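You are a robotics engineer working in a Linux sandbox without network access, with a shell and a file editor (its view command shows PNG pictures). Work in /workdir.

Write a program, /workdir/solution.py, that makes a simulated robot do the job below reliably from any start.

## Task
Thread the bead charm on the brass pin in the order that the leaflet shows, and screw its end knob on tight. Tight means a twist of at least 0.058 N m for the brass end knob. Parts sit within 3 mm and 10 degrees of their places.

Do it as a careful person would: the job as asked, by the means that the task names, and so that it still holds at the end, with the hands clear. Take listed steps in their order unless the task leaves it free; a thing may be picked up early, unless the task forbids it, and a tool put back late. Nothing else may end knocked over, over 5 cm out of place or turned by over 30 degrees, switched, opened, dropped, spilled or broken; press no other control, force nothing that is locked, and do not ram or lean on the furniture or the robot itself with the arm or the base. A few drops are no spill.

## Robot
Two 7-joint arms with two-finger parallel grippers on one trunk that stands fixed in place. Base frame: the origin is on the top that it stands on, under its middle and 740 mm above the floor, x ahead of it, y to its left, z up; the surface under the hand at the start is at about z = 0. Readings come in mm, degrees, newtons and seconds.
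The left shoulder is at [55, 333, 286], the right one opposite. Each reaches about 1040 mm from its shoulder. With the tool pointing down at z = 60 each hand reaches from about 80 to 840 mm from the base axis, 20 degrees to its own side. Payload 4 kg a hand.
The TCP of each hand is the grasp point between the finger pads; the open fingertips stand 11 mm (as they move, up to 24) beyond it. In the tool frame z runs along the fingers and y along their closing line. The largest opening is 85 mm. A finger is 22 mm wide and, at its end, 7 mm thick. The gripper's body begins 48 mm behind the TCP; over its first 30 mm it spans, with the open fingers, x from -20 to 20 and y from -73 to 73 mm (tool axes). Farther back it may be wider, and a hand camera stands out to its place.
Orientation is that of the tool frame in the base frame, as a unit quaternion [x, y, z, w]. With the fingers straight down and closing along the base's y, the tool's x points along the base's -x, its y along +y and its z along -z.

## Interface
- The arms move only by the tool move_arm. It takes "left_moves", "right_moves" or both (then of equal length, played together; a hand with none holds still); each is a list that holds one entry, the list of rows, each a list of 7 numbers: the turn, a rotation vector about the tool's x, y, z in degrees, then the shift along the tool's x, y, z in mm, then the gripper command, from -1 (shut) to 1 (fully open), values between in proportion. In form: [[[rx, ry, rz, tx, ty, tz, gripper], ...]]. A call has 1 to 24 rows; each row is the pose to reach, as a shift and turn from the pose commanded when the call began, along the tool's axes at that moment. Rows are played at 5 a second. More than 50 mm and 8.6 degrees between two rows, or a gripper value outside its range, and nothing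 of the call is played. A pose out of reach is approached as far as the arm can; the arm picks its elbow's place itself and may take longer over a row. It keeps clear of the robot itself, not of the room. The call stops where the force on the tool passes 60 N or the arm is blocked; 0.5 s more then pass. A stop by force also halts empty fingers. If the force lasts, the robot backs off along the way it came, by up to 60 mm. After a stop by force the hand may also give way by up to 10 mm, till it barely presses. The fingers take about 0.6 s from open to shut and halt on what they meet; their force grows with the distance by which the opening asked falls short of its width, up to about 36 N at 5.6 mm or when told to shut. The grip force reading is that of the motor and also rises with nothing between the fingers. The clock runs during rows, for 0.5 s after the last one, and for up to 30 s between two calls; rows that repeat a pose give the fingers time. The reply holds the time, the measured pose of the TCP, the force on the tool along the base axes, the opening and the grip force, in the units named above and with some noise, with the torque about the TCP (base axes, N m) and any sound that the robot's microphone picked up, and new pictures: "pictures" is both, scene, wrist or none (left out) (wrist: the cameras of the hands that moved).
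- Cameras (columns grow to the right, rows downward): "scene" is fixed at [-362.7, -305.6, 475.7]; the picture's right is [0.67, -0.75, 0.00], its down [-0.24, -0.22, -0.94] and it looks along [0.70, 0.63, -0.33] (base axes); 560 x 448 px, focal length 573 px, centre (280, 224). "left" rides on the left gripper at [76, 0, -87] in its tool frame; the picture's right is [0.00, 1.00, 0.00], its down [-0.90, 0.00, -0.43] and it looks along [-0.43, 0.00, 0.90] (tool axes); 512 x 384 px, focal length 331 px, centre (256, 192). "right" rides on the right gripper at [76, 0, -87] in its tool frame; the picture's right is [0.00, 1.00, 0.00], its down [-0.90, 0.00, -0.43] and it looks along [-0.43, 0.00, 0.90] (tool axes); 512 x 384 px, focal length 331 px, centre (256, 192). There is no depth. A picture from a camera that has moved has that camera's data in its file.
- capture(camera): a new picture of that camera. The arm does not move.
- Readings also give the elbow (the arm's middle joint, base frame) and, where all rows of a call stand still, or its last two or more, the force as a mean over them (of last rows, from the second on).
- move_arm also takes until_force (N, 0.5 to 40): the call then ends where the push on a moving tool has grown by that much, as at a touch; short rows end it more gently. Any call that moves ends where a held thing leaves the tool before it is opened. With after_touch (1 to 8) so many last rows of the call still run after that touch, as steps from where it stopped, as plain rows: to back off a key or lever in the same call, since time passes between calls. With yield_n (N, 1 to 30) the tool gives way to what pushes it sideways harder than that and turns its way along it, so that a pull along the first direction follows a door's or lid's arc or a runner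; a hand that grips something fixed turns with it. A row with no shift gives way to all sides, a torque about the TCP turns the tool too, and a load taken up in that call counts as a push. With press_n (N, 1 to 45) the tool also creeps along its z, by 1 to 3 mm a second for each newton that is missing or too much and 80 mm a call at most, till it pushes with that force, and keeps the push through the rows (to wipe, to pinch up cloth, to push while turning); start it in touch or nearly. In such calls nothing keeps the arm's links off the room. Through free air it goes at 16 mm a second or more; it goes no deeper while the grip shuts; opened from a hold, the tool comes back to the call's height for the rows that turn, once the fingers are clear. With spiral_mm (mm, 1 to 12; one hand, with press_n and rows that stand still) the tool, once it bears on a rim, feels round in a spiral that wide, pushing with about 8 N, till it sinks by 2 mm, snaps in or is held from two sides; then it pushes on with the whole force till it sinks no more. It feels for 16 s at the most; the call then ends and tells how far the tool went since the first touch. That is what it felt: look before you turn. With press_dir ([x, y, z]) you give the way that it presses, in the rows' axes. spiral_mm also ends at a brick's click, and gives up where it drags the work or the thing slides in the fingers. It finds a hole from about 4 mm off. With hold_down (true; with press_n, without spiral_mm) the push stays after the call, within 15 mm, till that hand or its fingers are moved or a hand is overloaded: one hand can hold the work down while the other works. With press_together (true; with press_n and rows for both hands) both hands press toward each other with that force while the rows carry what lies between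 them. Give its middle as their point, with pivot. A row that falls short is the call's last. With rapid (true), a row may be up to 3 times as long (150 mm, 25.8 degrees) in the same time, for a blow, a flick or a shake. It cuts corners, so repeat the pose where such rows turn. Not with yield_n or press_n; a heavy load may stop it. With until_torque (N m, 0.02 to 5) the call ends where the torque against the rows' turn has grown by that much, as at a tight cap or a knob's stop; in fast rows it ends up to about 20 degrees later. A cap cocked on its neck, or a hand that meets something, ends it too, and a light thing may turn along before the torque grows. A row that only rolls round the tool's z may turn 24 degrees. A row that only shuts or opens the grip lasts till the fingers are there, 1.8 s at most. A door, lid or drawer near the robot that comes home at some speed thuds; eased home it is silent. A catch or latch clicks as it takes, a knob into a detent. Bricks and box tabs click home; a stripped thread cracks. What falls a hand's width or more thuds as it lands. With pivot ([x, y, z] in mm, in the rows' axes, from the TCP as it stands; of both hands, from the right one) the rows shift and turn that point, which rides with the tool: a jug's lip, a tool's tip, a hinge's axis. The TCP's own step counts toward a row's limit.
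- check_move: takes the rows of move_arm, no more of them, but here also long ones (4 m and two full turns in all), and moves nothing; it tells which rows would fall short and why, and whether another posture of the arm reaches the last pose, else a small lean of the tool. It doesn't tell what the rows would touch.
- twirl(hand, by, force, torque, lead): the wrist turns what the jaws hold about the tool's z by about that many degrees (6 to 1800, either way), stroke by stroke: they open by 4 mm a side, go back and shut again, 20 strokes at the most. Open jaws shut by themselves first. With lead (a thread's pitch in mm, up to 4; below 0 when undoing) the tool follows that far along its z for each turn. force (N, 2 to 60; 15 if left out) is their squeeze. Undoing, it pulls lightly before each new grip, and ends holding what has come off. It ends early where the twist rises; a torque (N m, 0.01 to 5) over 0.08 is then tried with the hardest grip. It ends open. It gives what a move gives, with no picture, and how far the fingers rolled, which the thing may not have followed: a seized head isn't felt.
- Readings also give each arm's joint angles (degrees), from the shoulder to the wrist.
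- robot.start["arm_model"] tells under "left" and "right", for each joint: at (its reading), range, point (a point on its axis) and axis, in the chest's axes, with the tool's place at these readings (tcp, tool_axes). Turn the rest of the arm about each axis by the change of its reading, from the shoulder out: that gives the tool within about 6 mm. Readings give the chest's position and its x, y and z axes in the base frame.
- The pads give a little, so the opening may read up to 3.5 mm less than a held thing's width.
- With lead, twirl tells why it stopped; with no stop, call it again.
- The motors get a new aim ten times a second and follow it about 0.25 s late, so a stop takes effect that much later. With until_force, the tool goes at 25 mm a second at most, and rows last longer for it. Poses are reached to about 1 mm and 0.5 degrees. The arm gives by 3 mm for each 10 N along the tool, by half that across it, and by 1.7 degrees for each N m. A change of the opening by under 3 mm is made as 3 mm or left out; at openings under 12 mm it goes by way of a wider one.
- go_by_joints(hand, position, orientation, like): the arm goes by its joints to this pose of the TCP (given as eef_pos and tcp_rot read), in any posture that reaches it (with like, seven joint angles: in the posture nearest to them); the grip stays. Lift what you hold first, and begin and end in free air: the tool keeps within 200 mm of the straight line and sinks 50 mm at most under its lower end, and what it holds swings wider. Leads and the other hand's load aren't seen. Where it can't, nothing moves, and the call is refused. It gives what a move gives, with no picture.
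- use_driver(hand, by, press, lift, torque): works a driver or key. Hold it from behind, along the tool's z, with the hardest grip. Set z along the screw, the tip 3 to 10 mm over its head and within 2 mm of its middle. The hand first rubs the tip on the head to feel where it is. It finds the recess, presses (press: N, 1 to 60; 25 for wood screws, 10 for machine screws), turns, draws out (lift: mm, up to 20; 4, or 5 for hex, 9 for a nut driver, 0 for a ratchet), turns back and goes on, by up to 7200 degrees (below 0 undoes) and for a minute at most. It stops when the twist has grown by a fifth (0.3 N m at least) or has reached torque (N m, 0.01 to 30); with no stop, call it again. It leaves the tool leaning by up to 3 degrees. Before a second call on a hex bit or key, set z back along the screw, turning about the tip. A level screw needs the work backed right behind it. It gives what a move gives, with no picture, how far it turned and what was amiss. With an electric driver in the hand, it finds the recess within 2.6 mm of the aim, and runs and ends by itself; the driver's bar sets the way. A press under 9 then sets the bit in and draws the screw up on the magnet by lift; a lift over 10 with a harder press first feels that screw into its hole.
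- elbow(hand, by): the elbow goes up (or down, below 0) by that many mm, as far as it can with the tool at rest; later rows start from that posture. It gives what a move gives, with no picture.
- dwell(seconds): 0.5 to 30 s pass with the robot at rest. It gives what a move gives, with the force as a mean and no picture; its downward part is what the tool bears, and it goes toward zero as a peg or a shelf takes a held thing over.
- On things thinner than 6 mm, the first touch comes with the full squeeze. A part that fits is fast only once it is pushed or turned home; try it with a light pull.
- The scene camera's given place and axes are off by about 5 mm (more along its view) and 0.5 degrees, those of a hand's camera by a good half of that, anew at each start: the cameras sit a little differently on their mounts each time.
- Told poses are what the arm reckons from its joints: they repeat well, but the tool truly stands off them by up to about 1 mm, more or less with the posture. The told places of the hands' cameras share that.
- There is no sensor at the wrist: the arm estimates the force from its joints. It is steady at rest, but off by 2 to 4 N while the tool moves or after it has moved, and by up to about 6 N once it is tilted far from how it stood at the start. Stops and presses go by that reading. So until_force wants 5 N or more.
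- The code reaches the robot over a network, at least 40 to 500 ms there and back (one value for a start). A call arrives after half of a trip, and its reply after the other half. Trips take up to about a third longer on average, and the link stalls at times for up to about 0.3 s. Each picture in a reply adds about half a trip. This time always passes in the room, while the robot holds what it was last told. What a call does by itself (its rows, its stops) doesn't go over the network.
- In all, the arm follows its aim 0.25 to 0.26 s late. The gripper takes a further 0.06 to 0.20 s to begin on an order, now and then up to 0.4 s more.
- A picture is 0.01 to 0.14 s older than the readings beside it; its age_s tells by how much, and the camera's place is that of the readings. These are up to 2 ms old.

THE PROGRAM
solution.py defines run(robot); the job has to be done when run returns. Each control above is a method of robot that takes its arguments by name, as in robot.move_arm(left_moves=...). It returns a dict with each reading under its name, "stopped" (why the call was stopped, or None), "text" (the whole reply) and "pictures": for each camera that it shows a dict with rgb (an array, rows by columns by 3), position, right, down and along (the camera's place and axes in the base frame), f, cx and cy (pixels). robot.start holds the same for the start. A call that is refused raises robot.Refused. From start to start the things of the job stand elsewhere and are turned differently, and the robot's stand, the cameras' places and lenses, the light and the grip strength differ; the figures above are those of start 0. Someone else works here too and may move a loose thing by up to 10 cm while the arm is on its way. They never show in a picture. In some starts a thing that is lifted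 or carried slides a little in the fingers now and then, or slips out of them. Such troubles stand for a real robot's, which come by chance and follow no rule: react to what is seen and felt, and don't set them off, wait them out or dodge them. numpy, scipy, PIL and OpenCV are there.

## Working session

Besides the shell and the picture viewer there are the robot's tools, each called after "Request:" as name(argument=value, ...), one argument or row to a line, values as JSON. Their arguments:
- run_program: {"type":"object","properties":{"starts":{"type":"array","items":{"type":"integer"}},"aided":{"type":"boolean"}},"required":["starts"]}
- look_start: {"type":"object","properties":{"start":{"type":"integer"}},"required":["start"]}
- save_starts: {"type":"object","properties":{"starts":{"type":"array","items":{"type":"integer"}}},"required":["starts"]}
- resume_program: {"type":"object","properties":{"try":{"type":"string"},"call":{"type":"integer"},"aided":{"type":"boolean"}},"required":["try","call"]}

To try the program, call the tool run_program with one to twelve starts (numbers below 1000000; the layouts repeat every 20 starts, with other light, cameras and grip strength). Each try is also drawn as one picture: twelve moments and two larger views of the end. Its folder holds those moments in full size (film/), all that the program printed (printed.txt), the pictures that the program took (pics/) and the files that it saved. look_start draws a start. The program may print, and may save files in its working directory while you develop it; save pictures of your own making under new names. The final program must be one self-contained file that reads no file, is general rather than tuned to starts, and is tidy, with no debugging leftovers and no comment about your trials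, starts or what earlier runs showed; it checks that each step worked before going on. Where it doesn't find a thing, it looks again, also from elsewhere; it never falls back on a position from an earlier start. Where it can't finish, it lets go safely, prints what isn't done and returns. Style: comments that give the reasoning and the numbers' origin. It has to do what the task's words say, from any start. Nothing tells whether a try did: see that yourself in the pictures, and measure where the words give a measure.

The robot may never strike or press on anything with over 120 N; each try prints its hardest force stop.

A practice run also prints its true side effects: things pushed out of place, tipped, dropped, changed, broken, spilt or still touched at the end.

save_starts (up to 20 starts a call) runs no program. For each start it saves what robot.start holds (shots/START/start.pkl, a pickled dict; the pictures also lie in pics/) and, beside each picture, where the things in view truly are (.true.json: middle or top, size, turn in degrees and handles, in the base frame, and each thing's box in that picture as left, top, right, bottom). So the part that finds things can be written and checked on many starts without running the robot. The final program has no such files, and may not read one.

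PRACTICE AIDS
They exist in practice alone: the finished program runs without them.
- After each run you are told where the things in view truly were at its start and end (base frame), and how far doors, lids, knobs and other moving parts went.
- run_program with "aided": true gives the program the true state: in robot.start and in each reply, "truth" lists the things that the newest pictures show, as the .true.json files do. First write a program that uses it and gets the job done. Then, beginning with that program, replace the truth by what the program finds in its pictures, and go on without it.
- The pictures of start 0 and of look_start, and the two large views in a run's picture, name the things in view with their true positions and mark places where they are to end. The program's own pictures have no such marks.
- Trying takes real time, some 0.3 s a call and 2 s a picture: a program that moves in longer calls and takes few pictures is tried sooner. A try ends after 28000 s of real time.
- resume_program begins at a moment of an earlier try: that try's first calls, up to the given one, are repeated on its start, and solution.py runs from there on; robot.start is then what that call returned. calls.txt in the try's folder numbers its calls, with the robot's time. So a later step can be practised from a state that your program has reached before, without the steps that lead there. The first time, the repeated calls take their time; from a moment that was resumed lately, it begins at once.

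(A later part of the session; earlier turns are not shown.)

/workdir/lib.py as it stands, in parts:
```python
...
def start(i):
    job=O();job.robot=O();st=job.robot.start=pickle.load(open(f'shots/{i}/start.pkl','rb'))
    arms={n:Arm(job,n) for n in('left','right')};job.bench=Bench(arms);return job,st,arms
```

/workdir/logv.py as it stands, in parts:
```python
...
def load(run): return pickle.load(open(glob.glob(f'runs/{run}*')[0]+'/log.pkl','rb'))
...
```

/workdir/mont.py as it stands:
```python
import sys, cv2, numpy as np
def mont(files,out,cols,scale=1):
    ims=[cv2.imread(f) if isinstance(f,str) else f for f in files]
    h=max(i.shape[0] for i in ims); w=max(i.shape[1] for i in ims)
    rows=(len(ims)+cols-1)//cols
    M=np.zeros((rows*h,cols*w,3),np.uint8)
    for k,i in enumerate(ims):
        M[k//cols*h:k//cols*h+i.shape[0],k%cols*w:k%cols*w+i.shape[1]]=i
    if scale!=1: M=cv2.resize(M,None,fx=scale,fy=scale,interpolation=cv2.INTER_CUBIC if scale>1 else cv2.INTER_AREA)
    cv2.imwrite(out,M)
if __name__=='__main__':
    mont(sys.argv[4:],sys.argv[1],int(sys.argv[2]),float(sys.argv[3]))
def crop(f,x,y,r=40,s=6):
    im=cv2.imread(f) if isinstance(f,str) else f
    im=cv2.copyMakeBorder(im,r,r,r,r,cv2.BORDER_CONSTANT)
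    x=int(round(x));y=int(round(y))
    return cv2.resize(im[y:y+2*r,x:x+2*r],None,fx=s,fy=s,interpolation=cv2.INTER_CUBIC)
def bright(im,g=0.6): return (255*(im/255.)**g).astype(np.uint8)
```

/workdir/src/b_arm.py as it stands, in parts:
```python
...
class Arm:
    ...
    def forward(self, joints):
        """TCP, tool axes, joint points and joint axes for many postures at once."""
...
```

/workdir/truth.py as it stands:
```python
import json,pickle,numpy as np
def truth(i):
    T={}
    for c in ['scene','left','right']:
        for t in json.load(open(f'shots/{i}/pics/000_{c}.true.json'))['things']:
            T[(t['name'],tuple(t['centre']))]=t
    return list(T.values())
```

```bash
cd /workdir && cat src/d_sight.py
```

```text
# ----------------------------------------------------------------------------- the parts
# A colour is (log brightness, log red/green, log blue/green), each against the grey bench in
# the same picture, which takes out the camera's exposure and cast. Sizes and colours are
# those of the kit's parts as the hand cameras measure them.

Kind = namedtuple("Kind", "name radius height shape colour")
BEADS = [
    Kind("turquoise bead", 9.0, 16, "round", (-0.40, -0.88, 0.02)),
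    Kind("china bead", 8.0, 20, "barrel", (0.15, 0.02, 0.0)),
    Kind("agate bead", 11.5, 21, "round", (-0.77, 1.10, -0.09)),
    Kind("walnut bead", 10.5, 18, "cut", (-0.78, 0.29, -0.22)),
    Kind("jade bead", 10.5, 19, "round", (-0.53, -0.57, -0.60)),
    Kind("amber bead", 10.0, 18, "cut", (-0.27, 0.25, -1.15)),
    Kind("obsidian bead", 8.5, 15, "round", (-1.29, 0.03, 0.02)),
    Kind("quartz bead", 8.0, 20, "barrel", (0.10, 0.38, 0.12)),
    Kind("glass bead", 10.5, 19, "round", (-0.54, -0.36, 0.78)),
    Kind("amethyst bead", 9.0, 16, "round", (-0.40, 0.43, 0.70)),
]
KNOB = Kind("end knob", 8.0, 17, "knob", (-0.57, 0.23, -0.83))
WOOD, HOLDER = (0.20, 0.12, -0.22), (-0.62, 0.26, -0.17)

# A part as seen: axis is its bore (on the knob it points to the dome).
# An outline that lies on clear edges scores 0.6 to 0.8, and a dark bore adds up to 0.3.
Part = namedtuple("Part", "kind centre axis score")
FAINT, CLEAR = 0.42, 0.62


def ring(n):
    a = np.linspace(0, 2 * np.pi, n, endpoint=False)
    return np.c_[np.cos(a), np.sin(a)]


def across(axes):
    """Two unit vectors at right angles to each axis and to each other."""
    first = unit(np.cross(axes, np.where(np.abs(axes[..., :1]) < 0.8, [1.0, 0, 0], [0, 1.0, 0])))
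    return np.stack([first, np.cross(axes, first)], -2)


def surface(kind, axes):
    """Points on a part's surface, from its centre, for each of these axes."""
    h = np.array([-1, -0.85, -0.6, -0.28, 0, 0.28, 0.6, 0.85, 1])
    r = {"round": np.sqrt(np.abs(1 - (h * kind.height / 2 / kind.radius) ** 2)),
         "barrel": 1 - 0.33 * h ** 2,
         "cut": np.interp(np.abs(h), [0.28, 1], [0.98, 0.46]),
         "knob": np.sqrt(1 - np.clip((h - 0.35) / 0.66, 0, 1) ** 2)}[kind.shape]
    rings = (ring(20) @ across(axes))[:, None] * (kind.radius * r)[:, None, None]
    return (rings + axes[:, None, None] * (h * kind.height / 2)[:, None, None]).reshape(len(axes), -1, 3)


def rest_height(kind, axis):
    """How high a part's centre is over the surface that it lies on."""
    return -surface(kind, axis[None])[0, :, 2].min()


def mismatch(colours, colour):
    """Distance from a known colour, in units of its spread: shade changes the brightness by
    about 0.3, and the tint by a fifth of itself."""
    spread = 0.06 + 0.22 * np.hypot(*colour[1:])
    return np.linalg.norm((colours - np.float32(colour)) / np.float32([0.3, spread, spread]), axis=-1)


def contrast(a, b):
    """Difference of two colours; tint counts for more than brightness, as shadows lack it."""
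    return np.linalg.norm((a - b) * np.float32([1, 1.5, 1.5]), axis=-1)


# ----------------------------------------------------------------------------- pictures

def sample(image, pixels):
    """The image at these (column, row) places, interpolated; any shape of array."""
    flat = pixels.reshape(-1, 2).astype(np.float32)
    padded = np.pad(flat, ((0, -len(flat) % 1024), (0, 0))).reshape(-1, 1024, 2)
    values = cv2.remap(image, padded, None, cv2.INTER_LINEAR, borderMode=cv2.BORDER_REPLICATE)
    return values.reshape(-1, *image.shape[2:])[:len(flat)].reshape(*pixels.shape[:-1], *image.shape[2:])


def lattice(*ranges):
    return np.stack(np.meshgrid(*ranges, indexing="ij"), -1)


class View:
    """A hand camera's picture with its geometry, corrected for how the camera truly sits."""

    def __init__(self, picture, arm):
        self.tcp, self.frame = arm.tcp, arm.frame
        self.eye = np.array(picture["position"], float) + arm.frame @ arm.camera_shift
        self.axes = np.array([picture["right"], picture["down"], picture["along"]], float).T
        self.f, self.middle = picture["f"], np.array([picture["cx"], picture["cy"]]) - 0.5
        rgb = np.log(cv2.GaussianBlur(picture["rgb"].astype(np.float32), (0, 0), 0.6) + 8)
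        colours = np.stack([rgb.mean(2), rgb[..., 0] - rgb[..., 1], rgb[..., 2] - rgb[..., 1]], -1)
        self.clear = np.ones(rgb.shape[:2], np.float32)     # 0 where the own fingers are
        for low, high in hand_boxes(arm.width)[:3]:
            for side in (-1, 1):
                corners = lattice(*zip(low, high)).reshape(-1, 3) * [1, side, 1]
                hull = cv2.convexHull(np.int32(self.pixel(arm.tcp + corners @ arm.frame.T)))
                cv2.fillConvexPoly(self.clear, hull, 0.0)
        # Bench, wall and paper are all grey; wood differs by over 0.3 between red and blue.
        grey = (self.clear > 0) & (np.abs(colours[..., 1] - colours[..., 2] - 0.05) < 0.2)
        self.colours = colours - np.median(colours[grey] if grey.any() else colours[0], axis=0)
        self.turn(arm.camera_turn)

    def turn(self, by):
        """Turn the camera about the TCP, which leaves the fingers where they are in the picture."""
        turn = Rotation.from_rotvec(self.frame @ by).as_matrix()
        self.eye, self.axes = self.tcp + turn @ (self.eye - self.tcp), turn @ self.axes

    def pixel(self, points):
        local = (points - self.eye) @ self.axes
        return self.middle + self.f * local[..., :2] / np.maximum(local[..., 2:], 1.0)

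    def ray(self, pixel):
        return unit(self.axes @ np.append((pixel - self.middle) / self.f, 1))

    def level(self, point, z):
        """Where the line of sight through a point is at height z."""
        return self.eye + (point - self.eye) * (z - self.eye[2]) / (point[2] - self.eye[2])

    def look(self, points):
        """The colours at these points, and whether each is in view."""
        pixels = self.pixel(points)
        inside = ((pixels > 1) & (pixels < 2 * self.middle - 1)).all(-1)
        return sample(self.colours, pixels), inside & (sample(self.clear, pixels) > 0.5)


def camera_shift(view):
    """Where the camera truly sits, against its told place, in the tool frame. Its mount is off
    by some millimetres, but the open fingers are in each picture: shift the camera till their
    edges fall where the picture has them."""
    # Edges of one finger in the tool frame, y from the pad's face: from, to, the lighter side.
    edges = np.array([[(-10.8, 0, 5), (-10.8, 0, -18), (0, -1, 0)],
                      [(-5, 0, 10.85), (6, 0, 10.85), (0, -1, 0)],
                      [(11, 1.45, 5), (11, 1.45, -23), (0, 1, 0)],
                      [(11, 2.5, -26.5), (11, 6.3, -26.5), (0, 0, 1)],
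                      [(11, 6.65, 2), (11, 6.65, -23), (0, -1, 0)]])
    edges[:, :2, 1] += 42.6
    edges = np.r_[edges, edges * [1, -1, 1]] @ view.frame.T
    points = view.tcp + np.linspace(edges[:, 0], edges[:, 1], 10)
    pixels = view.pixel(points)
    normal = unit(pixels[-1] - pixels[0])[:, ::-1] * [1, -1]
    normal *= np.sign(((view.pixel(points[0] + edges[:, 2]) - pixels[0]) * normal).sum(1))[:, None]
    light, offset = np.ascontiguousarray(view.colours[..., 0]), np.zeros(3)
    for step, n, width in ((1, 9, 2), (0.4, 3, 1), (0.15, 3, 1), (0.05, 3, 1)):
        tries = offset + step * lattice(*[np.arange(-n, n + 1)] * 3).reshape(-1, 3)
        pixels = view.pixel(points - (tries @ view.frame.T)[:, None, None])
        rise = sample(light, pixels + width * normal) - sample(light, pixels - width * normal)
        score = np.tanh(rise / 0.7).mean((1, 2))
        offset = tries[score.argmax()]
    return offset if score.max() > 0.35 else None


def camera_turn(views, sightings):
    """How the camera is turned on its mount, in radians about the tool's axes: a turn puts
    a part at different places when the hand looks at it from different sides."""
    rows, gaps = [np.eye(3) * 120], [np.zeros(3)]       # 0.5 degrees weigh as much as 1 mm
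    for (a, seen_a), (b, seen_b) in combinations(zip(views, sightings), 2):
        for name in seen_a.keys() & seen_b.keys():
            moves = []
            for view, centre in ((a, seen_a[name].centre), (b, seen_b[name].centre)):
                move, sight = np.cross(view.frame.T, centre - view.tcp), centre - view.eye
                moves.append((move - move[:, 2:] * sight / sight[2]).T)
            gap = seen_b[name].centre - seen_a[name].centre
            if np.linalg.norm(gap) < 10:
                rows.append(moves[0] - moves[1])
                gaps.append(gap)
    return np.linalg.lstsq(np.concatenate(rows), np.concatenate(gaps), rcond=None)[0]


def meet(first, a, second, b):
    """The point that two views see in the directions of a and b."""
    rays = unit(np.array([a - first.eye, b - second.eye]))
    reach = np.linalg.lstsq(np.c_[rays[0], -rays[1]], second.eye - first.eye, rcond=None)[0]
    return (first.eye + reach[0] * rays[0] + second.eye + reach[1] * rays[1]) / 2


def fit(view, kind, centre, axes, reach, bore=False):
    """Shift a part's outline across the line of sight, by up to reach mm, till it lies on the
    picture's edges; of several axes take the best. With bore, its dark hole counts too."""
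    sight, distance = unit(centre - view.eye), np.linalg.norm(centre - view.eye)
    plane, per_pixel, ways = across(sight), distance / view.f, ring(40)
    # The outline of a convex body from its extent in each direction, in the plane through it.
    points = surface(kind, axes)
    extent = ((points @ plane.T * (distance / (distance + points @ sight))[..., None]) @ ways.T).max(1)
    radii = extent[:, None, :] / np.maximum(ways @ ways.T, 0.01)
    outline, normals = radii.min(2)[..., None] * ways @ plane, ways[radii.argmin(2)] @ plane
    middle = view.pixel(centre)
    inner, outer = (view.pixel(centre + outline + s * per_pixel * normals) - middle for s in (-1.2, 1.2))
    # The bore is 5 mm wide and begins 1 mm down its countersink; round it lies the flat end.
    facing = axes @ sight
    ends = -np.sign(facing)[:, None, None] * axes[:, None]
    hole, rim = (view.pixel(centre + ends * (kind.height / 2 - depth) + r * ring(8) @ across(axes)) - middle
                 for depth, r in ((1, 1.4), (0, 4.2)))
    best = middle
    for step, n in ((1, int(reach / per_pixel) + 1), (0.25, 3)):
        tries = best + step * lattice(*[np.arange(-n, n + 1)] * 2).reshape(-1, 1, 1, 2)
        edge = contrast(sample(view.colours, tries + inner), sample(view.colours, tries + outer))
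        score = (edge / (edge + 0.3)).mean(2)
        if bore and kind is not KNOB:
            dark = (sample(view.colours, tries + rim) - sample(view.colours, tries + hole))[..., 0].mean(2)
            score += 0.3 * np.tanh(dark / 0.7) * (np.abs(facing) > 0.35)
        k, a = np.unravel_index(score.argmax(), score.shape)
        best = tries[k, 0, 0]
    return Part(kind, view.eye + distance * view.ray(best), axes[a], float(score[k, a]))


def colour_of(view, part):
    """A part's colour, from a ring between its bore and its outline."""
    spots = np.concatenate([ring(12) * part.kind.radius * r for r in (0.5, 0.7)])
    return np.median(view.look(part.centre + spots @ across(unit(part.centre - view.eye)))[0], axis=0)


def judged(view, part):
    """The part with its score lowered for a colour that is unlike its kind's."""
    return part._replace(score=part.score - 0.04 * mismatch(colour_of(view, part), part.kind.colour) ** 2)


def lie_of(view, part):
    """Fit a part's axis as well, in a close view."""
    standing = fit(view, part.kind, part.centre, UP[None], 2, bore=True)
    if part.kind is KNOB:       # it either stands on its flat end or lies on its side
        best = fit(view, KNOB, standing.centre, np.c_[ring(48), np.zeros(48)], 2)
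    else:                       # a bead may rest at any angle: steps of 12 degrees, then of 3
        axes = np.concatenate([np.c_[ring(n) * np.sin(t), np.full(n, np.cos(t))] for t in
                               np.radians(np.linspace(12, 90, 7)) for n in [int(30 * np.sin(t))]])
        best = fit(view, part.kind, standing.centre, axes, 1.2, bore=True)
        nudges = 0.05 * lattice(range(-3, 4), range(-3, 4)).reshape(-1, 2) @ across(best.axis)
        best = fit(view, part.kind, best.centre, unit(best.axis + nudges), 0.3, bore=True)
        best = best._replace(axis=best.axis * (1 if best.axis[2] >= 0 else -1))
    # Less than 14 degrees of tilt is within the flat end, where it would settle upright.
    return standing if best.axis[2] > 0.97 or best.score < standing.score + 0.02 else best


# ----------------------------------------------------------------------------- the bench from above

# The bench is mapped at 1 mm a cell, as far as the left arm reaches: x down the rows, y across.
MAP = lattice(np.arange(0.0, 720), np.arange(-280.0, 800))


def from_above(view, z):
    return view.look(np.dstack([MAP, np.full(MAP.shape[:2], float(z))]))


def share(views, z, colour, within):
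    """For each cell of the map, the share of the views that see this colour there."""
    maps = [from_above(view, z) for view in views]
    votes = sum(seen * (mismatch(colours, colour) < within) for colours, seen in maps)
    return np.float32(votes / np.maximum(sum(seen for _, seen in maps), 1))


def find_holder(views):
    """The middle of the pin's holder: a dark brown patch of 48 by 97 mm with none round it."""
    brown = share(views, 15, HOLDER, 2.0)
    inner, outer = cv2.blur(brown, (93, 48)), cv2.blur(brown, (113, 68))
    score = 2 * inner - outer * (113 * 68) / (93 * 48)
    return MAP[np.unravel_index(score.argmax(), score.shape)] if score.max() > 0.55 else None


def find_boards(views):
    """The light wooden boards, as (middle, sides, turn) of their rectangles."""
    wood = np.uint8(share(views, BOARD_TOP, WOOD, 1.3) >= 0.5)
    wood = cv2.morphologyEx(wood, cv2.MORPH_OPEN, np.ones((5, 5), np.uint8))
    wood = cv2.morphologyEx(wood, cv2.MORPH_CLOSE, np.ones((9, 9), np.uint8))
    outlines = cv2.findContours(wood, cv2.RETR_EXTERNAL, cv2.CHAIN_APPROX_SIMPLE)[0]
    return [cv2.minAreaRect(np.float32(MAP[o[:, 0, 1], o[:, 0, 0]]))
            for o in outlines if cv2.contourArea(o) > 6000]


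def find_wall(views, pin):
    """The y of the bench's left edge, which shows as a dark seam under the wall."""
    ys = pin[1] + np.arange(120.0, 420)
    points = lattice(pin[0] + np.arange(-140.0, 160, 4), ys, [0.0])[:, :, 0]
    seam, count = np.zeros(len(ys)), np.zeros(len(ys))
    for view in views:
        (left, a), (here, b), (right, c) = (view.look(points + [0, dy, 0]) for dy in (12, 0, -12))
        dip = np.clip(np.minimum(left, right)[..., 0] - here[..., 0], -0.15, 0.15)
        seam, count = seam + (dip * (a & b & c)).sum(0), count + (a & b & c).sum(0)
    seam /= np.maximum(count, 30)
    return ys[seam.argmax()] if seam.max() > 0.04 else None


def find_leaflet(views, pin):
    """The leaflet's foot, as its x abreast of the pin and its slant: the straight line ahead
    at which the bench gives way to lighter, untinted paper."""
    xs, slants, ys = pin[0] + np.arange(90.0, 320), np.arange(-0.15, 0.151, 0.01), np.arange(-150.0, 90, 5)
    x, slant, y = np.moveaxis(lattice(xs, slants, ys), -1, 0)
    points = np.stack([x + slant * y, pin[1] + y, 0 * x], -1)
    rise, count = 0, 0
    for view in views:
        (bench, a), (paper, b) = view.look(points - [3, 0, 0]), view.look(points + [3, 0, 0])
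        step = np.clip(paper[..., 0] - bench[..., 0], 0, 0.5) * (np.hypot(paper[..., 1], paper[..., 2]) < 0.12)
        rise, count = rise + (step * (a & b)).sum(2), count + (a & b).sum(2)
    rise = rise / np.maximum(count, 20)
    # The lines printed on the leaflet make such steps too, so take the first strong one.
    first = np.argmax(rise.max(1) > 0.7 * rise.max())
    k, s = np.unravel_index(rise[first:first + 5].argmax(), (5, len(slants)))
    return (xs[first + k], slants[s]) if rise.max() > 0.15 else None


def read_leaflet(view, bench):
    """The beads from the eye upward, as the leaflet's bottom panel draws the finished charm."""
    # The page up to 110 mm from its foot, at 2 cells to the mm.
    up, y = np.moveaxis(lattice(np.arange(-10, 110, 0.5), bench.pin[1] + np.arange(-250, 260, 0.5)), -1, 0)
    z = up / np.hypot(1, LEAFLET_RUN)
    page, seen = view.look(np.stack([bench.leaflet_x(y, z), y, z], -1))
    paper = cv2.GaussianBlur(cv2.dilate(cv2.blur(page[..., 0], (5, 5)), np.ones((1, 41), np.uint8)), (0, 0), 3)
    ink = np.uint8(seen & (paper - page[..., 0] > 0.55))
    # The charm is a bar of about 9 by 73 mm. Drop the panels' thin lines, bridge a white bead.
    ink = cv2.morphologyEx(ink, cv2.MORPH_OPEN, np.ones((4, 4), np.uint8))
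    gaps = cv2.morphologyEx(ink, cv2.MORPH_OPEN, np.ones((1, 36), np.uint8))
    ink = cv2.morphologyEx(ink - gaps, cv2.MORPH_CLOSE, np.ones((7, 3), np.uint8))
    bars = cv2.morphologyEx(ink, cv2.MORPH_CLOSE, np.ones((23, 5), np.uint8))
    for bar in cv2.findContours(bars, cv2.RETR_EXTERNAL, cv2.CHAIN_APPROX_NONE)[0]:
        left, foot, width, height = cv2.boundingRect(bar)
        whole_view = foot > 6 and seen[foot - 6:foot + height + 6, left:left + width].all()
        if not (125 < height < 165 and 12 < width < 36 and whole_view):
            continue
        rows, columns = np.nonzero(bars[foot:foot + height, left:left + width])
        # The charm runs from its eye, at z = 8, to the knob's top; beads begin at the collar.
        zs = np.arange(COLLAR_TOP, CHARM_TOP)
        along = (zs + 0.5 - 8) / (CHARM_TOP - 8) * height - 0.5
        line = np.c_[left + np.polyval(np.polyfit(rows, columns, 1), along), foot + along]
        beside = np.median(np.r_[sample(page, line + [24, 0]), sample(page, line - [24, 0])], axis=0)
        # The paper is 0.4 lighter than the bench, and print has 0.7 of the real tint.
        colours = (sample(page, line) - beside + [0.4, 0, 0]) / [1, 0.7, 0.7]
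        costs = [[kind.height * float(mismatch(colours[top + 4:top + kind.height - 4].mean(0), kind.colour))
                  for top in range(len(zs) - kind.height + 1)] for kind in BEADS]
        # The cheapest order for each set of beads, built up a bead at a time.
        strings, whole = {frozenset(): (0.0, 0, [])}, []
        while strings:
            longer = {}
            for used, (cost, top, order) in strings.items():
                if abs(COLLAR_TOP + top + KNOB.height - CHARM_TOP) <= 3:
                    whole.append((cost / top, order))
                for kind, own in zip(BEADS, costs):
                    if kind not in used and top < len(own):
                        new = (cost + own[top], top + kind.height, order + [kind])
                        longer[used | {kind}] = min(new, longer.get(used | {kind}, new))
            strings = longer
        cost, order = min(whole)
        note('cost', cost, sorted(whole)[1][0], height, width)  #DEBUG
        if cost < 1.3:
            return tuple(order)
    return None


def find_parts(view, bench):
    """The loose parts in a view, by name."""
    colours, seen = from_above(view, 10)
    # A part differs from its surroundings on all sides (but two: it may touch its like).
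    disc = cv2.getStructuringElement(cv2.MORPH_ELLIPSE, (13, 13)).astype(np.float32)
    inside, around = cv2.filter2D(colours, -1, disc / disc.sum()), cv2.blur(colours, (4, 4))
    blob = np.sort([contrast(inside, np.roll(around, shift, (0, 1)))
                    for shift in np.int32(np.round(15 * ring(12)))], axis=0)[2]
    blob *= cv2.erode(np.uint8(seen), np.ones((17, 17), np.uint8))
    peaks = (blob > 0.1) & (blob == cv2.dilate(blob, np.ones((9, 9), np.uint8)))
    found = {}
    for xy, colour in zip(MAP[peaks], inside[peaks]):
        starts = [bench.settle(view, Part(kind, np.append(xy, 10.0), UP, 0)) for kind in BEADS + [KNOB]
                  if mismatch(colour, kind.colour) < 3.5]
        fits = [judged(view, fit(view, p.kind, p.centre, UP[None], 4, bore=True))
                for p in starts if bench.may_lie(view, p.centre, 5)]
        for best in sorted(fits, key=lambda p: -p.score)[:1]:
            rival = found[best.kind.name].score if best.kind.name in found else FAINT
            if best.score > rival and bench.may_lie(view, best.centre, -2):
                found[best.kind.name] = bench.settle(view, best)
    return found


def find_tip(view, guess):
    """The pin's tip, within 8 mm of the guess: where a thin upright stripe ends."""
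    sight = unit(guess - view.eye)
    side = unit(np.cross(UP, sight))
    up = np.cross(sight, side)
    offsets = lattice(np.arange(-18, 10, 0.25), np.arange(-8, 8.1, 0.25))
    points = guess + offsets @ np.array([up, side])
    here, left, right = (view.look(points + d * side)[0] for d in (0, -3.8, 3.8))
    stripe = np.minimum(np.minimum(contrast(here, left), contrast(here, right)), 0.9)
    # The pin is 3.8 mm wide: average over 3 mm across, and over 8 mm below and 2 mm above.
    stripe = cv2.blur(stripe, (13, 1))
    sums = np.cumsum(stripe, axis=0)
    score = (sums[32:-8] - sums[:-40]) / 32 - (sums[40:] - sums[32:-8]) / 8
    row, column = np.unravel_index(score.argmax(), score.shape)
    if score[row, column] < 0.25:
        return None
    # The stripe ends at the far rim of the tip's flat, which is 1.3 mm from its middle.
    return points[row + 32, column] - up * 1.3 * abs(sight[2])
```

```bash
cd /workdir && cat build.py debug.py ed.py ptest.py lib.py calls.py logv.py; ls runs shots; nproc
```

```text
import glob,sys
s=''.join(open(f).read().rstrip('\n')+'\n\n\n' for f in sorted(glob.glob('/workdir/src/[a-z]_*.py'))).rstrip('\n')+'\n'
if 'final' in sys.argv: s=''.join(l for l in s.splitlines(True) if '#DEBUG' not in l)
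else:
    s+=open('/workdir/debug.py').read()
    for f in sys.argv[1:]: s+=open(f).read()
open('/workdir/solution.py','w').write(s);compile(s,'s','exec');print(len(s.splitlines()),'lines')


import pickle as _pickle, time as _time
np.set_printoptions(precision=2, suppress=True, linewidth=250)
_LOG = []; _LAST = {}
def _fmt(a):
    if isinstance(a, Part): return f"<{a.kind.name.split()[0]} {np.round(a.centre,1)} {'' if a.axis[2]==1 else np.round(a.axis,2)} s={a.score:.2f}>"
    if isinstance(a, Grasp): return f"<{np.round(a.pose,1)} off {np.round(a.offset,1)} up {a.upright:.0f} {a.ready}>"
    if isinstance(a, (float, np.floating)): return f"{a:.2f}"
    if isinstance(a, np.ndarray): return str(np.round(a, 2))
    if isinstance(a, (list, tuple, type({}.values()))): return '[' + ' '.join(_fmt(x) for x in a) + ']'
    return str(a)
_OUT = open('notes.txt', 'w') if 'lib' not in __name__ else None
def _say(*a):
    print(f"[{_LAST.get('clock',0):.0f}]", *a, file=_OUT, flush=True)
def note(*a):
    _say(*map(_fmt, a))
    for x in a:
        if isinstance(x, list) and x and isinstance(x[0], Part): _LAST['kind'] = x[0].kind.name
    if a[0] in ('close', 'met', 'on pin') and 'truth' in _LAST and 'kind' in _LAST:
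        _say('      truth', [(t['centre'], t.get('tilt')) for t in _LAST['truth'] if t['name'].endswith(_LAST['kind'])])
    _LOG.append(('note', a[0], ' '.join(map(_fmt, a))))
def trace(job, name, arguments, reply):
    for k in ('clock', 'truth'):
        if k in reply: _LAST[k] = reply[k]
    _LAST['n'] = _LAST.get('n', 0) + 1
    odd = [l for l in reply['text'].split('\n') if l.startswith(('heard', 'stopped', 'the ', 'sound', 'fingers rolled')) or 'short' in l]
    if odd: _say(f"#{_LAST['n']} {name}:", ' | '.join(o[:110] for o in odd), reply.get('left_eef_pos'), reply.get('left_width'))
    if any('leant' in o or 'heard' in o for o in odd): print(f"#{_LAST['n']} [{_LAST['clock']}]", name, odd)
    if 'left_elbow' in reply:
        _LOG.append(('call', name, arguments, {k: v for k, v in reply.items() if k not in ('pictures', 'truth')}, {a.name: (a.joints, a.tcp, a.frame) for a in (job.left, job.right)}))
        if job.bench.wall and job.bench.wall - reply['left_elbow'][1] < 70: _say('ELBOW near wall', job.bench.wall - reply['left_elbow'][1], reply['left_joint angles'])
    if name == 'go_by_joints' and np.abs(np.subtract(arguments['like'], reply[arguments['hand'] + '_joint angles'])).max() > 5:
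        _say('SWING off', np.round(arguments['like']), reply[arguments['hand'] + '_joint angles'])
    if name == 'capture':
        arm = job.bench.arms[arguments['camera']]; p = dict(reply['pictures'][arm.name]); p['rgb'] = cv2.imencode('.png', p['rgb'])[1]
        _LOG.append(('view', arm.name, p, dict(tcp=arm.tcp, frame=arm.frame, width=arm.width, camera_shift=arm.camera_shift, camera_turn=arm.camera_turn, joints=arm.joints), reply.get('truth'), _LAST.get('clock')))
        _say(f"#{_LAST['n']} view {sum(l[0] == 'view' for l in _LOG) - 1} {arm.name}")
def dump():
    _pickle.dump(_LOG, open('log.pkl', 'wb')); _say('cpu', _time.process_time())
_run = run
def run(robot):
    try: _run(robot)
    finally: dump()
def sub(f,a,b,n=1):
    s=open(f).read();assert s.count(a)>=1,(f,a);open(f,'w').write(s.replace(a,b) if n==0 else s.replace(a,b,n))
def cut(f,a,b,new):
    s=open(f).read();i=s.index(a);j=s.index(b,i);open(f,'w').write(s[:i]+new+s[j:])
A,B,C,D,E,F='src/a_head.py src/b_arm.py src/c_bench.py src/d_sight.py src/e_plan.py src/f_job.py'.split()
from lib import *
def setup(i):
    r=O();r.start=pickle.load(open(f'shots/{i}/start.pkl','rb'));job=Job(r);b=job.bench;T=truth(i)
    b.pin=np.array([t for t in T if t['name']=='brass bead pin'][0]['centre'][:2]);b.wall=b.pin[1]+264
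    lf=[t for t in T if t['name']=='leaflet'];b.leaflet=(lf[0]['centre'][0]-93 if lf else b.pin[0]+195,0)
    b.set_boards([(tuple(t['centre'][:2]),(104,160),t['yaw']) for t in T if t['name']=='bead board']+[((b.pin[0]+20,b.pin[1]-372),(230,160),0)])
    for t in T:
        k=kind_of(t['name'])
        if k:
            a=UP if t.get('tilt',0) not in range(20,160) else np.array([.6,.13,.79]);b.parts[k.name]=Part(k,np.array(t['centre']),unit(a),1)
    return job
def setq(a,q,yaw):
    a.joints=np.array(q,float);t,f,_,_=a.forward(a.joints[None]);a.tcp,a.frame,a.yaw=t[0],f[0],yaw
def watch(job,a):
    t,f,p,_=a.forward(a.joints[None]);b=job.bench
    if b.wall-p[0,3:,1].max()<60 and a.name=='left':job.log.append(f'!wall{b.wall-p[0,3:,1].max():.0f}')
def hop(job,a,q):
    b=job.bench;t,f,p,_=a.forward(np.linspace(a.joints,q,8))
    c=np.array([lattice(*zip(lo*[1,0,1]-hi*[0,1,0],hi)).reshape(-1,3) for lo,hi in hand_boxes(36)]).reshape(-1,3)
    x,y,z=(f@c.T+t[:,:,None]).transpose(1,0,2)
    if b.wall-y.max()<15:job.log.append(f'!handwall{b.wall-y.max():.0f}')
    if z.min()<190:job.log.append(f'!low{a.name}{z.min():.0f}')
    if b.pin is not None and (b.leaflet_x(y,np.minimum(z,270))-x).min()<30:job.log.append('!leaf')
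def fake(job):
    def call(name,**k):
        if name=='go_by_joints':
            a=job.bench.arms[k['hand']];hop(job,a,k['like']);setq(a,k['like'],a.yaw);job.log.append('s'+k['hand'][0]);watch(job,a);return {'stopped':None}
        if name=='move_arm':
            a=job.left if 'left_moves' in k else job.right;p0,F=a.tcp.copy(),a.frame.copy();y=a.yaw
            for r in k[a.name+'_moves'][0]:
                a.tcp=p0+F@np.array(r[3:6]);a.frame=F@Rotation.from_rotvec(r[:3],degrees=True).as_matrix();P=a.pose
                q,pts,sh=a.solve(a.joints[None],P[None]);a.joints=q[0];watch(job,a)
                if sh[0]>3 or (a.joints<a.limits[:,0]).any() or (a.joints>a.limits[:,1]).any(): job.log.append(f'!{a.name}{np.round(P)}{np.round(a.joints)}')
            return {'stopped':None}
    job.call=call;job.log=[]
if __name__=='__main__':
  for i in map(int,sys.argv[1:]):
    t0=time.time();job=setup(i);b=job.bench;fake(job);L=job.left;L.view=lambda:1
    pin=b.pin;b.pin=None;job.place_right('park');b.pin=pin
    first=np.array([340,230,330,180,-25.]);job.go_home(L,-50);L.go(first);pre=[l for l in job.log if l[0]=='!']
    job.log=pre;job.log.append(''.join(str(job.look_from(l) or 0) for l in LOOKS[:3]))
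    for kind in BEADS[:7]+[KNOB]:
        job.log.append('| '+kind.name[:3])
        if kind.name not in b.parts:continue
        for n in range(3):
            part=b.parts[kind.name]
            try:arm,g=job.prepare(part,[])
            except Retry:job.log.append('XXXXX '+str(part.centre));break
            job.log.append(f"{arm.name[0]}{g.pose[4]:.0f}/r{min(9,b.hand_room(g.pose[None],g.opening,kind.name)[0]):.0f}"+('' if g.ready else '*'))
            job.travel(arm,g.pose);keep=arm.joints,arm.yaw,len(job.log)
            job.go_home(arm,0);job.log[keep[2]:]=[l for l in job.log[keep[2]:] if l[0]=='!'];setq(arm,*keep[:2])
            job.held=arm,part,g;arm.width=2*kind.radius;del b.parts[kind.name]
            if g.ready:
                job.travel(L,holding_at(np.append(b.pin,190),g.offset,270,g.upright));job.place_right('watch');L.go(raised(L.pose));break
            job.set_down();job.left_to_work()
        b.stack+=kind.height
    job.left_to_work();job.log.append('  '+''.join(str(job.look_from(l) or 0) for l in LOOKS))
    print(i,' '.join(job.log)[:420],f'{time.time()-t0:.0f}s',flush=True)
import pickle,sys,time,glob,json,os
exec(''.join(open(f).read() for f in sorted(glob.glob('/workdir/src/[a-z]_*.py'))))
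exec(open('/workdir/debug.py').read())
from truth import truth
np.set_printoptions(precision=1,suppress=True,linewidth=200)
class O:pass
def kind_of(n):
    if n.startswith('large') or n=='brass end knob': return [k for k in BEADS+[KNOB] if k.name==n.split(' ',1)[1]][0]
def start(i):
    job=O();job.robot=O();st=job.robot.start=pickle.load(open(f'shots/{i}/start.pkl','rb'))
    arms={n:Arm(job,n) for n in('left','right')};job.bench=Bench(arms);return job,st,arms
import pickle,sys,numpy as np
np.set_printoptions(precision=0,suppress=True,linewidth=200)
class Any:
    def __init__(s,*a):pass
L=pickle.load(open(sys.argv[1]+'/log.pkl','rb'));a,b=float(sys.argv[2]),float(sys.argv[3])
for l in L:
    if l[0]=='call' and a<=l[3]['clock']<=b and l[1]!='capture':
        h=l[2].get('hand') or ('left' if 'left_moves' in l[2] else 'right');r=l[3]
        print(r['clock'],l[1][:4],h[0],np.array(r[h+'_eef_pos']).round(1).tolist(),np.array(r[h+'_joint angles']),'e',np.array(r[h+'_elbow']),'F',np.array(r[h+'_wrist_force']),r[h+'_width'],(r['stopped'] or '')[:50])
from lib import *
from mont import mont,crop,bright
def load(run): return pickle.load(open(glob.glob(f'runs/{run}*')[0]+'/log.pkl','rb'))
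def views(L): return [l for l in L if l[0]=='view']
def mk(l):
    a=O();a.__dict__.update(l[3]);p=dict(l[2]);p['rgb']=cv2.imdecode(p['rgb'],1);v=View(p,a);v.bgr=p['rgb'][...,::-1].copy();v.truth=l[4];v.clock=l[5];v.arm=a;return v
if __name__=='__main__':
    V=views(load(sys.argv[1]));ims=[bright(mk(V[int(k)]).bgr,.8) for k in sys.argv[2:]]
    mont(ims,'v/l.png',min(3,len(ims)))
runs:
002_start0
003_start9
004_start9
005_start9
006_start9
007_start9
008_start9
009_start9
010_start9
011_start9
012_start9
013_start3
013_start9
014_start3
015_start20
015_start22
015_start24
015_start25
016_start22

shots:
0
1
10
11
12
13
14
15
16
17
18
19
2
3
4
5
6
7
8
9
2
```

```bash
cd /workdir && python3 build.py && cat x1.py && cat runs/016_start22/notes.txt | head -60; python3 -c "
from lib import *
job,st,arms=start(0)
for a in arms.values():
    print(a.name,a.limits.tolist());print(a.at);print(a.points);print(a.axes)
"
```

```text
1331 lines


def rows_for(arm, poses):
    todo, last = [], arm.pose
    for pose in poses:
        todo += between(last, np.array(pose, float)); last = todo[-1]
    part = np.array(todo)
    turns = Rotation.from_matrix(arm.frame.T @ orientation(part[:, 3], part[:, 4]))
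    return np.c_[turns.as_rotvec(degrees=True), (part[:, :3] - arm.tcp) @ arm.frame, np.full(len(part), 0)], part
def run(robot):
    import pickle
    if 'arm_model' not in robot.start: print(robot.start.keys())
    job = Job(robot); L = job.left; L.yaw = 180
    job.bench.pin = np.array([321., 230])
    goal = np.array([266.6, 235.5, 70.7, 220., -50.])
    rows, part = rows_for(L, way(job.bench, L.pose, goal)[1:])
    r = robot.check_move(left_moves=[rows.tolist()])
    print({k: v for k, v in r.items() if k != 'pictures'})
    for p in part[2::2]:
        q = L.solve(L.joints[None], p[None], 10)[0][0]
        r = L.move(p)
        print(p.round(), L.joints, q.round(), r['left_elbow'], r['clock'], r['stopped'])
        if r['left_elbow'][1] > 390: break
left [[-175.0, 175.0], [-126.0, 126.0], [-175.0, 175.0], [2.0, 145.0], [-175.0, 175.0], [-117.0, 117.0], [-175.0, 175.0]]
[ -61.5  -30.   -33.5  113.3  -16.1   92.5 -148.8]
[[ 60.  329.9 157.5]
 [ 55.3 332.5 285.8]
 [ -0.5 243.  468. ]
 [-47.5 145.2 648.4]
 [134.2 247.3 654.9]
 [225.  301.7 659.2]
 [224.6 301.1 491.7]]
[[ 0.   0.  -1. ]
 [-0.9  0.5  0. ]
 [-0.2 -0.4  0.9]
 [-0.5  0.8  0.3]
 [ 0.9  0.5  0. ]
 [-0.5  0.9 -0. ]
 [-0.  -0.  -1. ]]
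right [[-175.0, 175.0], [-126.0, 126.0], [-175.0, 175.0], [2.0, 145.0], [-175.0, 175.0], [-117.0, 117.0], [-175.0, 175.0]]
[ 51.   27.9  -0.2  78.1   0.1  74.  128.7]
[[  60.  -330.1  157.5]
 [  64.2 -333.5  285.8]
 [ 131.  -261.1  471.8]
 [ 187.8 -180.6  657.8]
 [ 308.2  -20.3  600.5]
 [ 371.8   59.2  571.3]
 [ 371.7   59.6  403.9]]
[[ 0.   0.   1. ]
 [-0.8  0.6  0. ]
 [-0.3 -0.4 -0.9]
 [-0.8  0.6  0. ]
 [-0.6 -0.7  0.3]
 [-0.8  0.6  0. ]
 [-0.  -0.   1. ]]
```

View /workdir/start0/pics/000_scene.png

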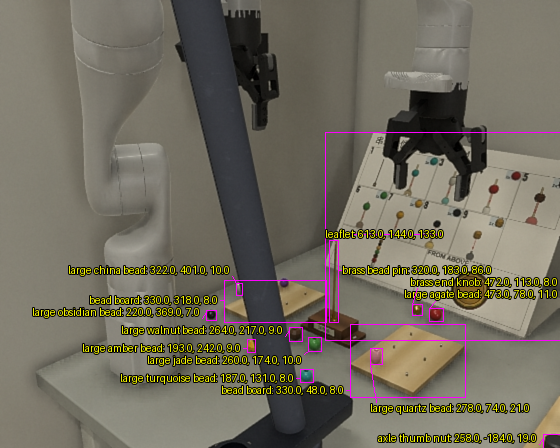

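```bash
cd /workdir && cat > mast.py <<'E'
from logv import *
job,st,arms=start(0);L=arms['left']
mast=np.linspace([0,0,100],[-200,0,660],15)
for r in ['013_start9','013_start3','015_start20','015_start22','015_start24','015_start25']:
    log=load(r);Q=np.array([l[3]['left_joint angles'] for l in log if l[0]=='call'])
    t,f,p,_=L.forward(Q);s=np.linspace(0,1,8)[:,None]
    ch=np.concatenate([p[:,a,None]*(1-s)+p[:,b,None]*s for a,b in((2,3),(3,5),(5,6))],1)
    d=np.linalg.norm(ch[:,:,None]-mast,axis=3).min((1,2))
    own=np.concatenate([p[:,a,None]*(1-s)+p[:,b,None]*s for a,b in((0,1),(1,2))],1)
    e=np.linalg.norm(ch[:,16:,None]-own[:,None],axis=3).min((1,2))
    print(r,'mast',np.sort(d)[:4],Q[d.argmin()],'own',e.min(),'J2',Q[:,1].min())
E
python3 mast.py; tail -42 runs/015_start20/notes.txt | cut -c1-260; python3 -c "
from truth import truth
for i in range(20): print(i,[(t['name'][:10],t['yaw']) for t in truth(i) if 'holder' in t['name'] or 'pin' in t['name']], end=' ')
"
```

```text
[379] close [<obsidian [219.6 370.1   7.6]  s=0.86>] 0.31
[379]       truth [([220.0, 369.0, 7.0], 0)]
[398] #175 view 31 left
[398] #176 view 32 right
[398] aim [319.59 181.16 191.63] [<obsidian [318.5 180.9 192. ]  s=0.74> <obsidian [317.8 181.1 191.8]  s=0.76>] [[319.35 181.42 163.3 ] [318.09 181.37 163.62]]
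[398] met [318.2  180.61 191.9 ] [318.71 181.57 163.52] [-0.83 -0.26] [ 6.01 -1.39 19.93] [ 6.64  0.   19.94]
[398]       truth [([319.0, 182.0, 191.0], 0)]
[404] fed [320.12 184.56 191.62 270.    25.  ] [320.5  184.3  179.3  269.69  24.67] 12.32
[408] #184 view 33 right
[408] on pin [318.71 181.57 149.02] [<obsidian [318.1 181.6 149.2]  s=0.68>] [-1.15  0.02  0.02] 0.48
[408]       truth [([320.0, 183.0, 149.0], 0)]
[408] done obsidian bead
[412] grasp left <[471.4 113.   26.  270.    0. ] off [ 0.   0.  17.5] up 0 True>
[416] #187 view 34 left
[416] close [<end [471.9 111.2   9.4]  s=0.63>] 0.48
[416]       truth [([472.0, 113.0, 8.0], 0)]
[430] #195 view 35 left
[430] #196 view 36 right
[430] aim [318.92 181.67 191.3 ] [<end [317.6 182.1 191. ]  s=0.59> <end [317.6 181.9 192.6]  s=0.66>] [[319.21 181.69 163.45] [318.21 181.63 163.75]]
[430] met [317.57 183.08 192.28] [318.7  181.78 163.68] [-1.56 -0.61] [ 1.4  -1.36 16.52] [ 0.   0.  17.5]
[430]       truth [([319.0, 184.0, 191.0], 1)]
[436] #200 move_arm: stopped in row 5 (left hand): the force on the tool changed by as much as was asked; the commanded pose now li [320.9, 180.1, 186.0] 16.0
[436] fed [320.03 180.3  188.7  270.     0.  ] [320.9  180.1  186.   269.6   -0.24] 2.70
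[445] #201 twirl: fingers rolled: 176.0 [320.0, 181.1, 185.6] 25.3
[461] #204 twirl: fingers rolled: 176.0 [321.2, 180.2, 185.7] 25.3
[477] #207 twirl: fingers rolled: 176.0 [321.0, 180.8, 185.0] 25.3
[492] #210 twirl: fingers rolled: 176.0 [321.6, 180.1, 185.2] 24.8
[508] #213 twirl: fingers rolled: 176.0 [321.7, 181.1, 184.7] 25.3
[523] #216 twirl: fingers rolled: 176.0 [321.9, 181.9, 184.0] 25.3
[539] #219 twirl: fingers rolled: 176.0 [320.6, 182.0, 184.0] 25.3
[555] #222 twirl: fingers rolled: 176.0 [321.6, 179.8, 183.3] 25.3
[570] #225 twirl: fingers rolled: 176.0 [320.9, 180.0, 182.1] 25.3
[585] #228 twirl: fingers rolled: 176.0 [320.5, 180.6, 182.7] 25.3
[601] #231 twirl: fingers rolled: 176.0 [320.8, 181.2, 182.4] 25.3
[616] #234 twirl: fingers rolled: 176.0 [321.1, 181.2, 182.0] 24.8
[638] #237 twirl: fingers rolled: 71.0 | stopped: the twist at the wrist rose to the torque asked for [320.4, 181.0, 181.4] 25.3
[653] #239 twirl: fingers rolled: 2.0 | stopped: the twist at the wrist rose to the torque asked for [320.5, 180.0, 182.2] 24.8
[657] #243 view 37 right
[657] on pin [318.7  181.78 165.18] [<end [318.2 181.9 165.6]  s=0.62>] [-0.52  0.25 -0.97] 0.57
[657]       truth [([320.0, 183.0, 165.0], 0)]
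[657] done end knob
[661] cpu 63.40198786
0 [('brass bead', -90.0), ('bobbin spi', -90.0)] 1 [('brass bead', -90.0), ('bobbin spi', -90.0)] 2 [('brass bead', -90.0), ('bobbin spi', -90.0)] 3 [('brass bead', -90.0), ('bobbin spi', -90.0)] 4 [('brass bead', -90.0), ('bobbin spi', -90.0)] 5 [('bobbin spi', -90.0), ('brass bead', -90.0)] 6 [('bobbin spi', -90.0), ('brass bead', -90.0)] 7 [('brass bead', -90.0), ('bobbin spi', -90.0)] 8 [('bobbin spi', -90.0), ('brass bead', -90.0)] 9 [('brass bead', -90.0), ('bobbin spi', -90.0)] 10 [('brass bead', -90.0), ('bobbin spi', -90.0)] 11 [('brass bead', -90.0), ('bobbin spi', -90.0)] 12 [('brass bead', -90.0), ('bobbin spi', -90.0)] 13 [('brass bead', -90.0), ('bobbin spi', -90.0)] 14 [('brass bead', -90.0), ('bobbin spi', -90.0)] 15 [('brass bead', -90.0), ('bobbin spi', -90.0)] 16 [('brass bead', -90.0), ('bobbin spi', -90.0)] 17 [('bobbin spi', -90.0), ('brass bead', -90.0)] 18 [('brass bead', -90.0), ('bobbin spi', -90.0)] 19 [('brass bead', -90.0), ('bobbin spi', -90.0)] Traceback (most recent call last):
  File "/workdir/mast.py", line 6, in <module>
    t,f,p,_=L.forward(Q);s=np.linspace(0,1,8)[:,None]
            ~~~~~~~~~^^^
  File "<string>", line 81, in forward
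ValueError: operands could not be broadcast together with shapes (0,) (7,) 
```

```bash
cd /workdir && sed -i "s/\['013_start9','013_start3',/[/" mast.py && python3 mast.py; cat runs/015_start20/printed.txt; ls runs/015_start20; python3 - <<'E'
from logv import *
log=load('015_start20')
c=[l for l in log if l[0]=='call' and l[1]=='twirl']
for l in c[-3:]: print(l[2]);print(l[3]['text']);print()
E
```

```text
015_start20 mast [177.5 180.2 190.  190.8] [ 64.6  49.6 -19.2 143.   76.8  50.2 -21.4] own 186.83403308484432 J2 -47.8
015_start22 mast [369.5 378.2 386.5 386.7] [  5.7 -18.3 -18.2 120.9   5.4  53.6 -26.6] own 273.42957763904576 J2 -18.3
015_start24 mast [151.7 233.5 233.5 245.7] [-80.8 -49.7 -69.3  96.1 -22.3  96.5 -76.7] own 189.26091112395062 J2 -49.7
015_start25 mast [267.7 268.2 277.5 280.1] [ 42.6  31.6 -12.6 143.1  46.1  13.8  -9.2] own 185.70347437614222 J2 -20.5
The leaflet shows: turquoise bead, china bead, agate bead, walnut bead, jade bead, amber bead, obsidian bead, end knob
The charm is threaded and its knob is tight.
calls.txt
film
film.png
log.pkl
notes.txt
pics
printed.txt
solution.py
{'hand': 'left', 'by': 176.0, 'force': 30, 'torque': 0.07, 'lead': 0.7}
clock: 616.5
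left_eef_pos: [321.1, 181.2, 182.0]
left_tcp_rot: [0.732, -0.681, -0.001, -0.001]
left_wrist_force: [-1.1, 1.2, 1.1]
left_mean force: [-1.16, 1.13, 1.15]
left_torque: [-0.16, 0.01, -0.09]
left_width: 24.8
left_finger_force: 0.1
left_joint angles: [9.3, 10.5, -23.1, 122.1, 5.6, 48.4, 50.0]
left_elbow: [133.9, 324.0, 699.9]
right_eef_pos: [315.7, 67.0, 151.6]
right_tcp_rot: [0.481, 0.594, 0.407, -0.5]
right_wrist_force: [-0.4, 0.3, -1.0]
right_mean force: [-0.46, 0.3, -0.95]
right_torque: [0.45, -0.08, -0.22]
right_width: 85.1
right_finger_force: 0.1
right_joint angles: [9.5, 57.5, -9.9, 126.3, 85.8, -72.2, 4.1]
right_elbow: [410.1, -277.0, 513.0]
chest position: [0.1, 0.1, 285.7]
chest axes: [[1.0, 0.0, 0.0], [0.0, 1.0, 0.0], [0.0, 0.0, 1.0]]
fingers rolled: 176.0
strokes: 2

{'hand': 'left', 'by': 176.0, 'force': 30, 'torque': 0.07, 'lead': 0.7}
clock: 637.8
left_eef_pos: [320.4, 181.0, 181.4]
left_tcp_rot: [0.998, -0.065, -0.002, 0.001]
left_wrist_force: [-1.6, 1.6, -0.1]
left_mean force: [-1.55, 1.65, -0.11]
left_torque: [-0.13, 0.01, -0.07]
left_width: 25.3
left_finger_force: 0.0
left_joint angles: [19.6, 9.6, -11.1, 122.5, 2.2, 48.2, -24.7]
left_elbow: [126.9, 312.0, 701.2]
right_eef_pos: [315.7, 67.0, 151.6]
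right_tcp_rot: [0.481, 0.594, 0.407, -0.5]
right_wrist_force: [-0.5, 0.2, -1.0]
right_mean force: [-0.42, 0.29, -0.97]
right_torque: [0.47, -0.08, -0.23]
right_width: 85.1
right_finger_force: 0.0
right_joint angles: [9.5, 57.5, -9.9, 126.3, 85.8, -72.2, 4.1]
right_elbow: [410.1, -277.0, 513.0]
chest position: [0.1, 0.1, 285.7]
chest axes: [[1.0, 0.0, 0.0], [0.0, 1.0, 0.0], [0.0, 0.0, 1.0]]
fingers rolled: 71.0
strokes: 3
stopped: the twist at the wrist rose to the torque asked for

{'hand': 'left', 'by': 176.0, 'force': 30, 'torque': 0.09, 'lead': 0.7}
clock: 653.3
left_eef_pos: [320.5, 180.0, 182.2]
left_tcp_rot: [0.786, 0.618, 0.001, 0.002]
left_wrist_force: [-0.6, 0.8, 1.2]
left_mean force: [-0.62, 0.82, 1.29]
left_torque: [-0.04, 0.12, 0.05]
left_width: 24.8
left_finger_force: 0.0
left_joint angles: [30.1, 8.9, 0.3, 122.9, 0.1, 48.0, -106.2]
left_elbow: [119.2, 302.0, 701.0]
right_eef_pos: [315.7, 66.9, 151.6]
right_tcp_rot: [0.481, 0.594, 0.407, -0.5]
right_wrist_force: [-0.4, 0.2, -1.0]
right_mean force: [-0.41, 0.23, -0.94]
right_torque: [0.46, -0.06, -0.22]
right_width: 85.1
right_finger_force: 0.2
right_joint angles: [9.5, 57.5, -10.0, 126.3, 85.8, -72.2, 4.1]
right_elbow: [410.1, -277.0, 513.0]
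chest position: [0.1, 0.1, 285.7]
chest axes: [[1.0, 0.0, 0.0], [0.0, 1.0, 0.0], [0.0, 0.0, 1.0]]
fingers rolled: 2.0
strokes: 2
stopped: the twist at the wrist rose to the torque asked for
```

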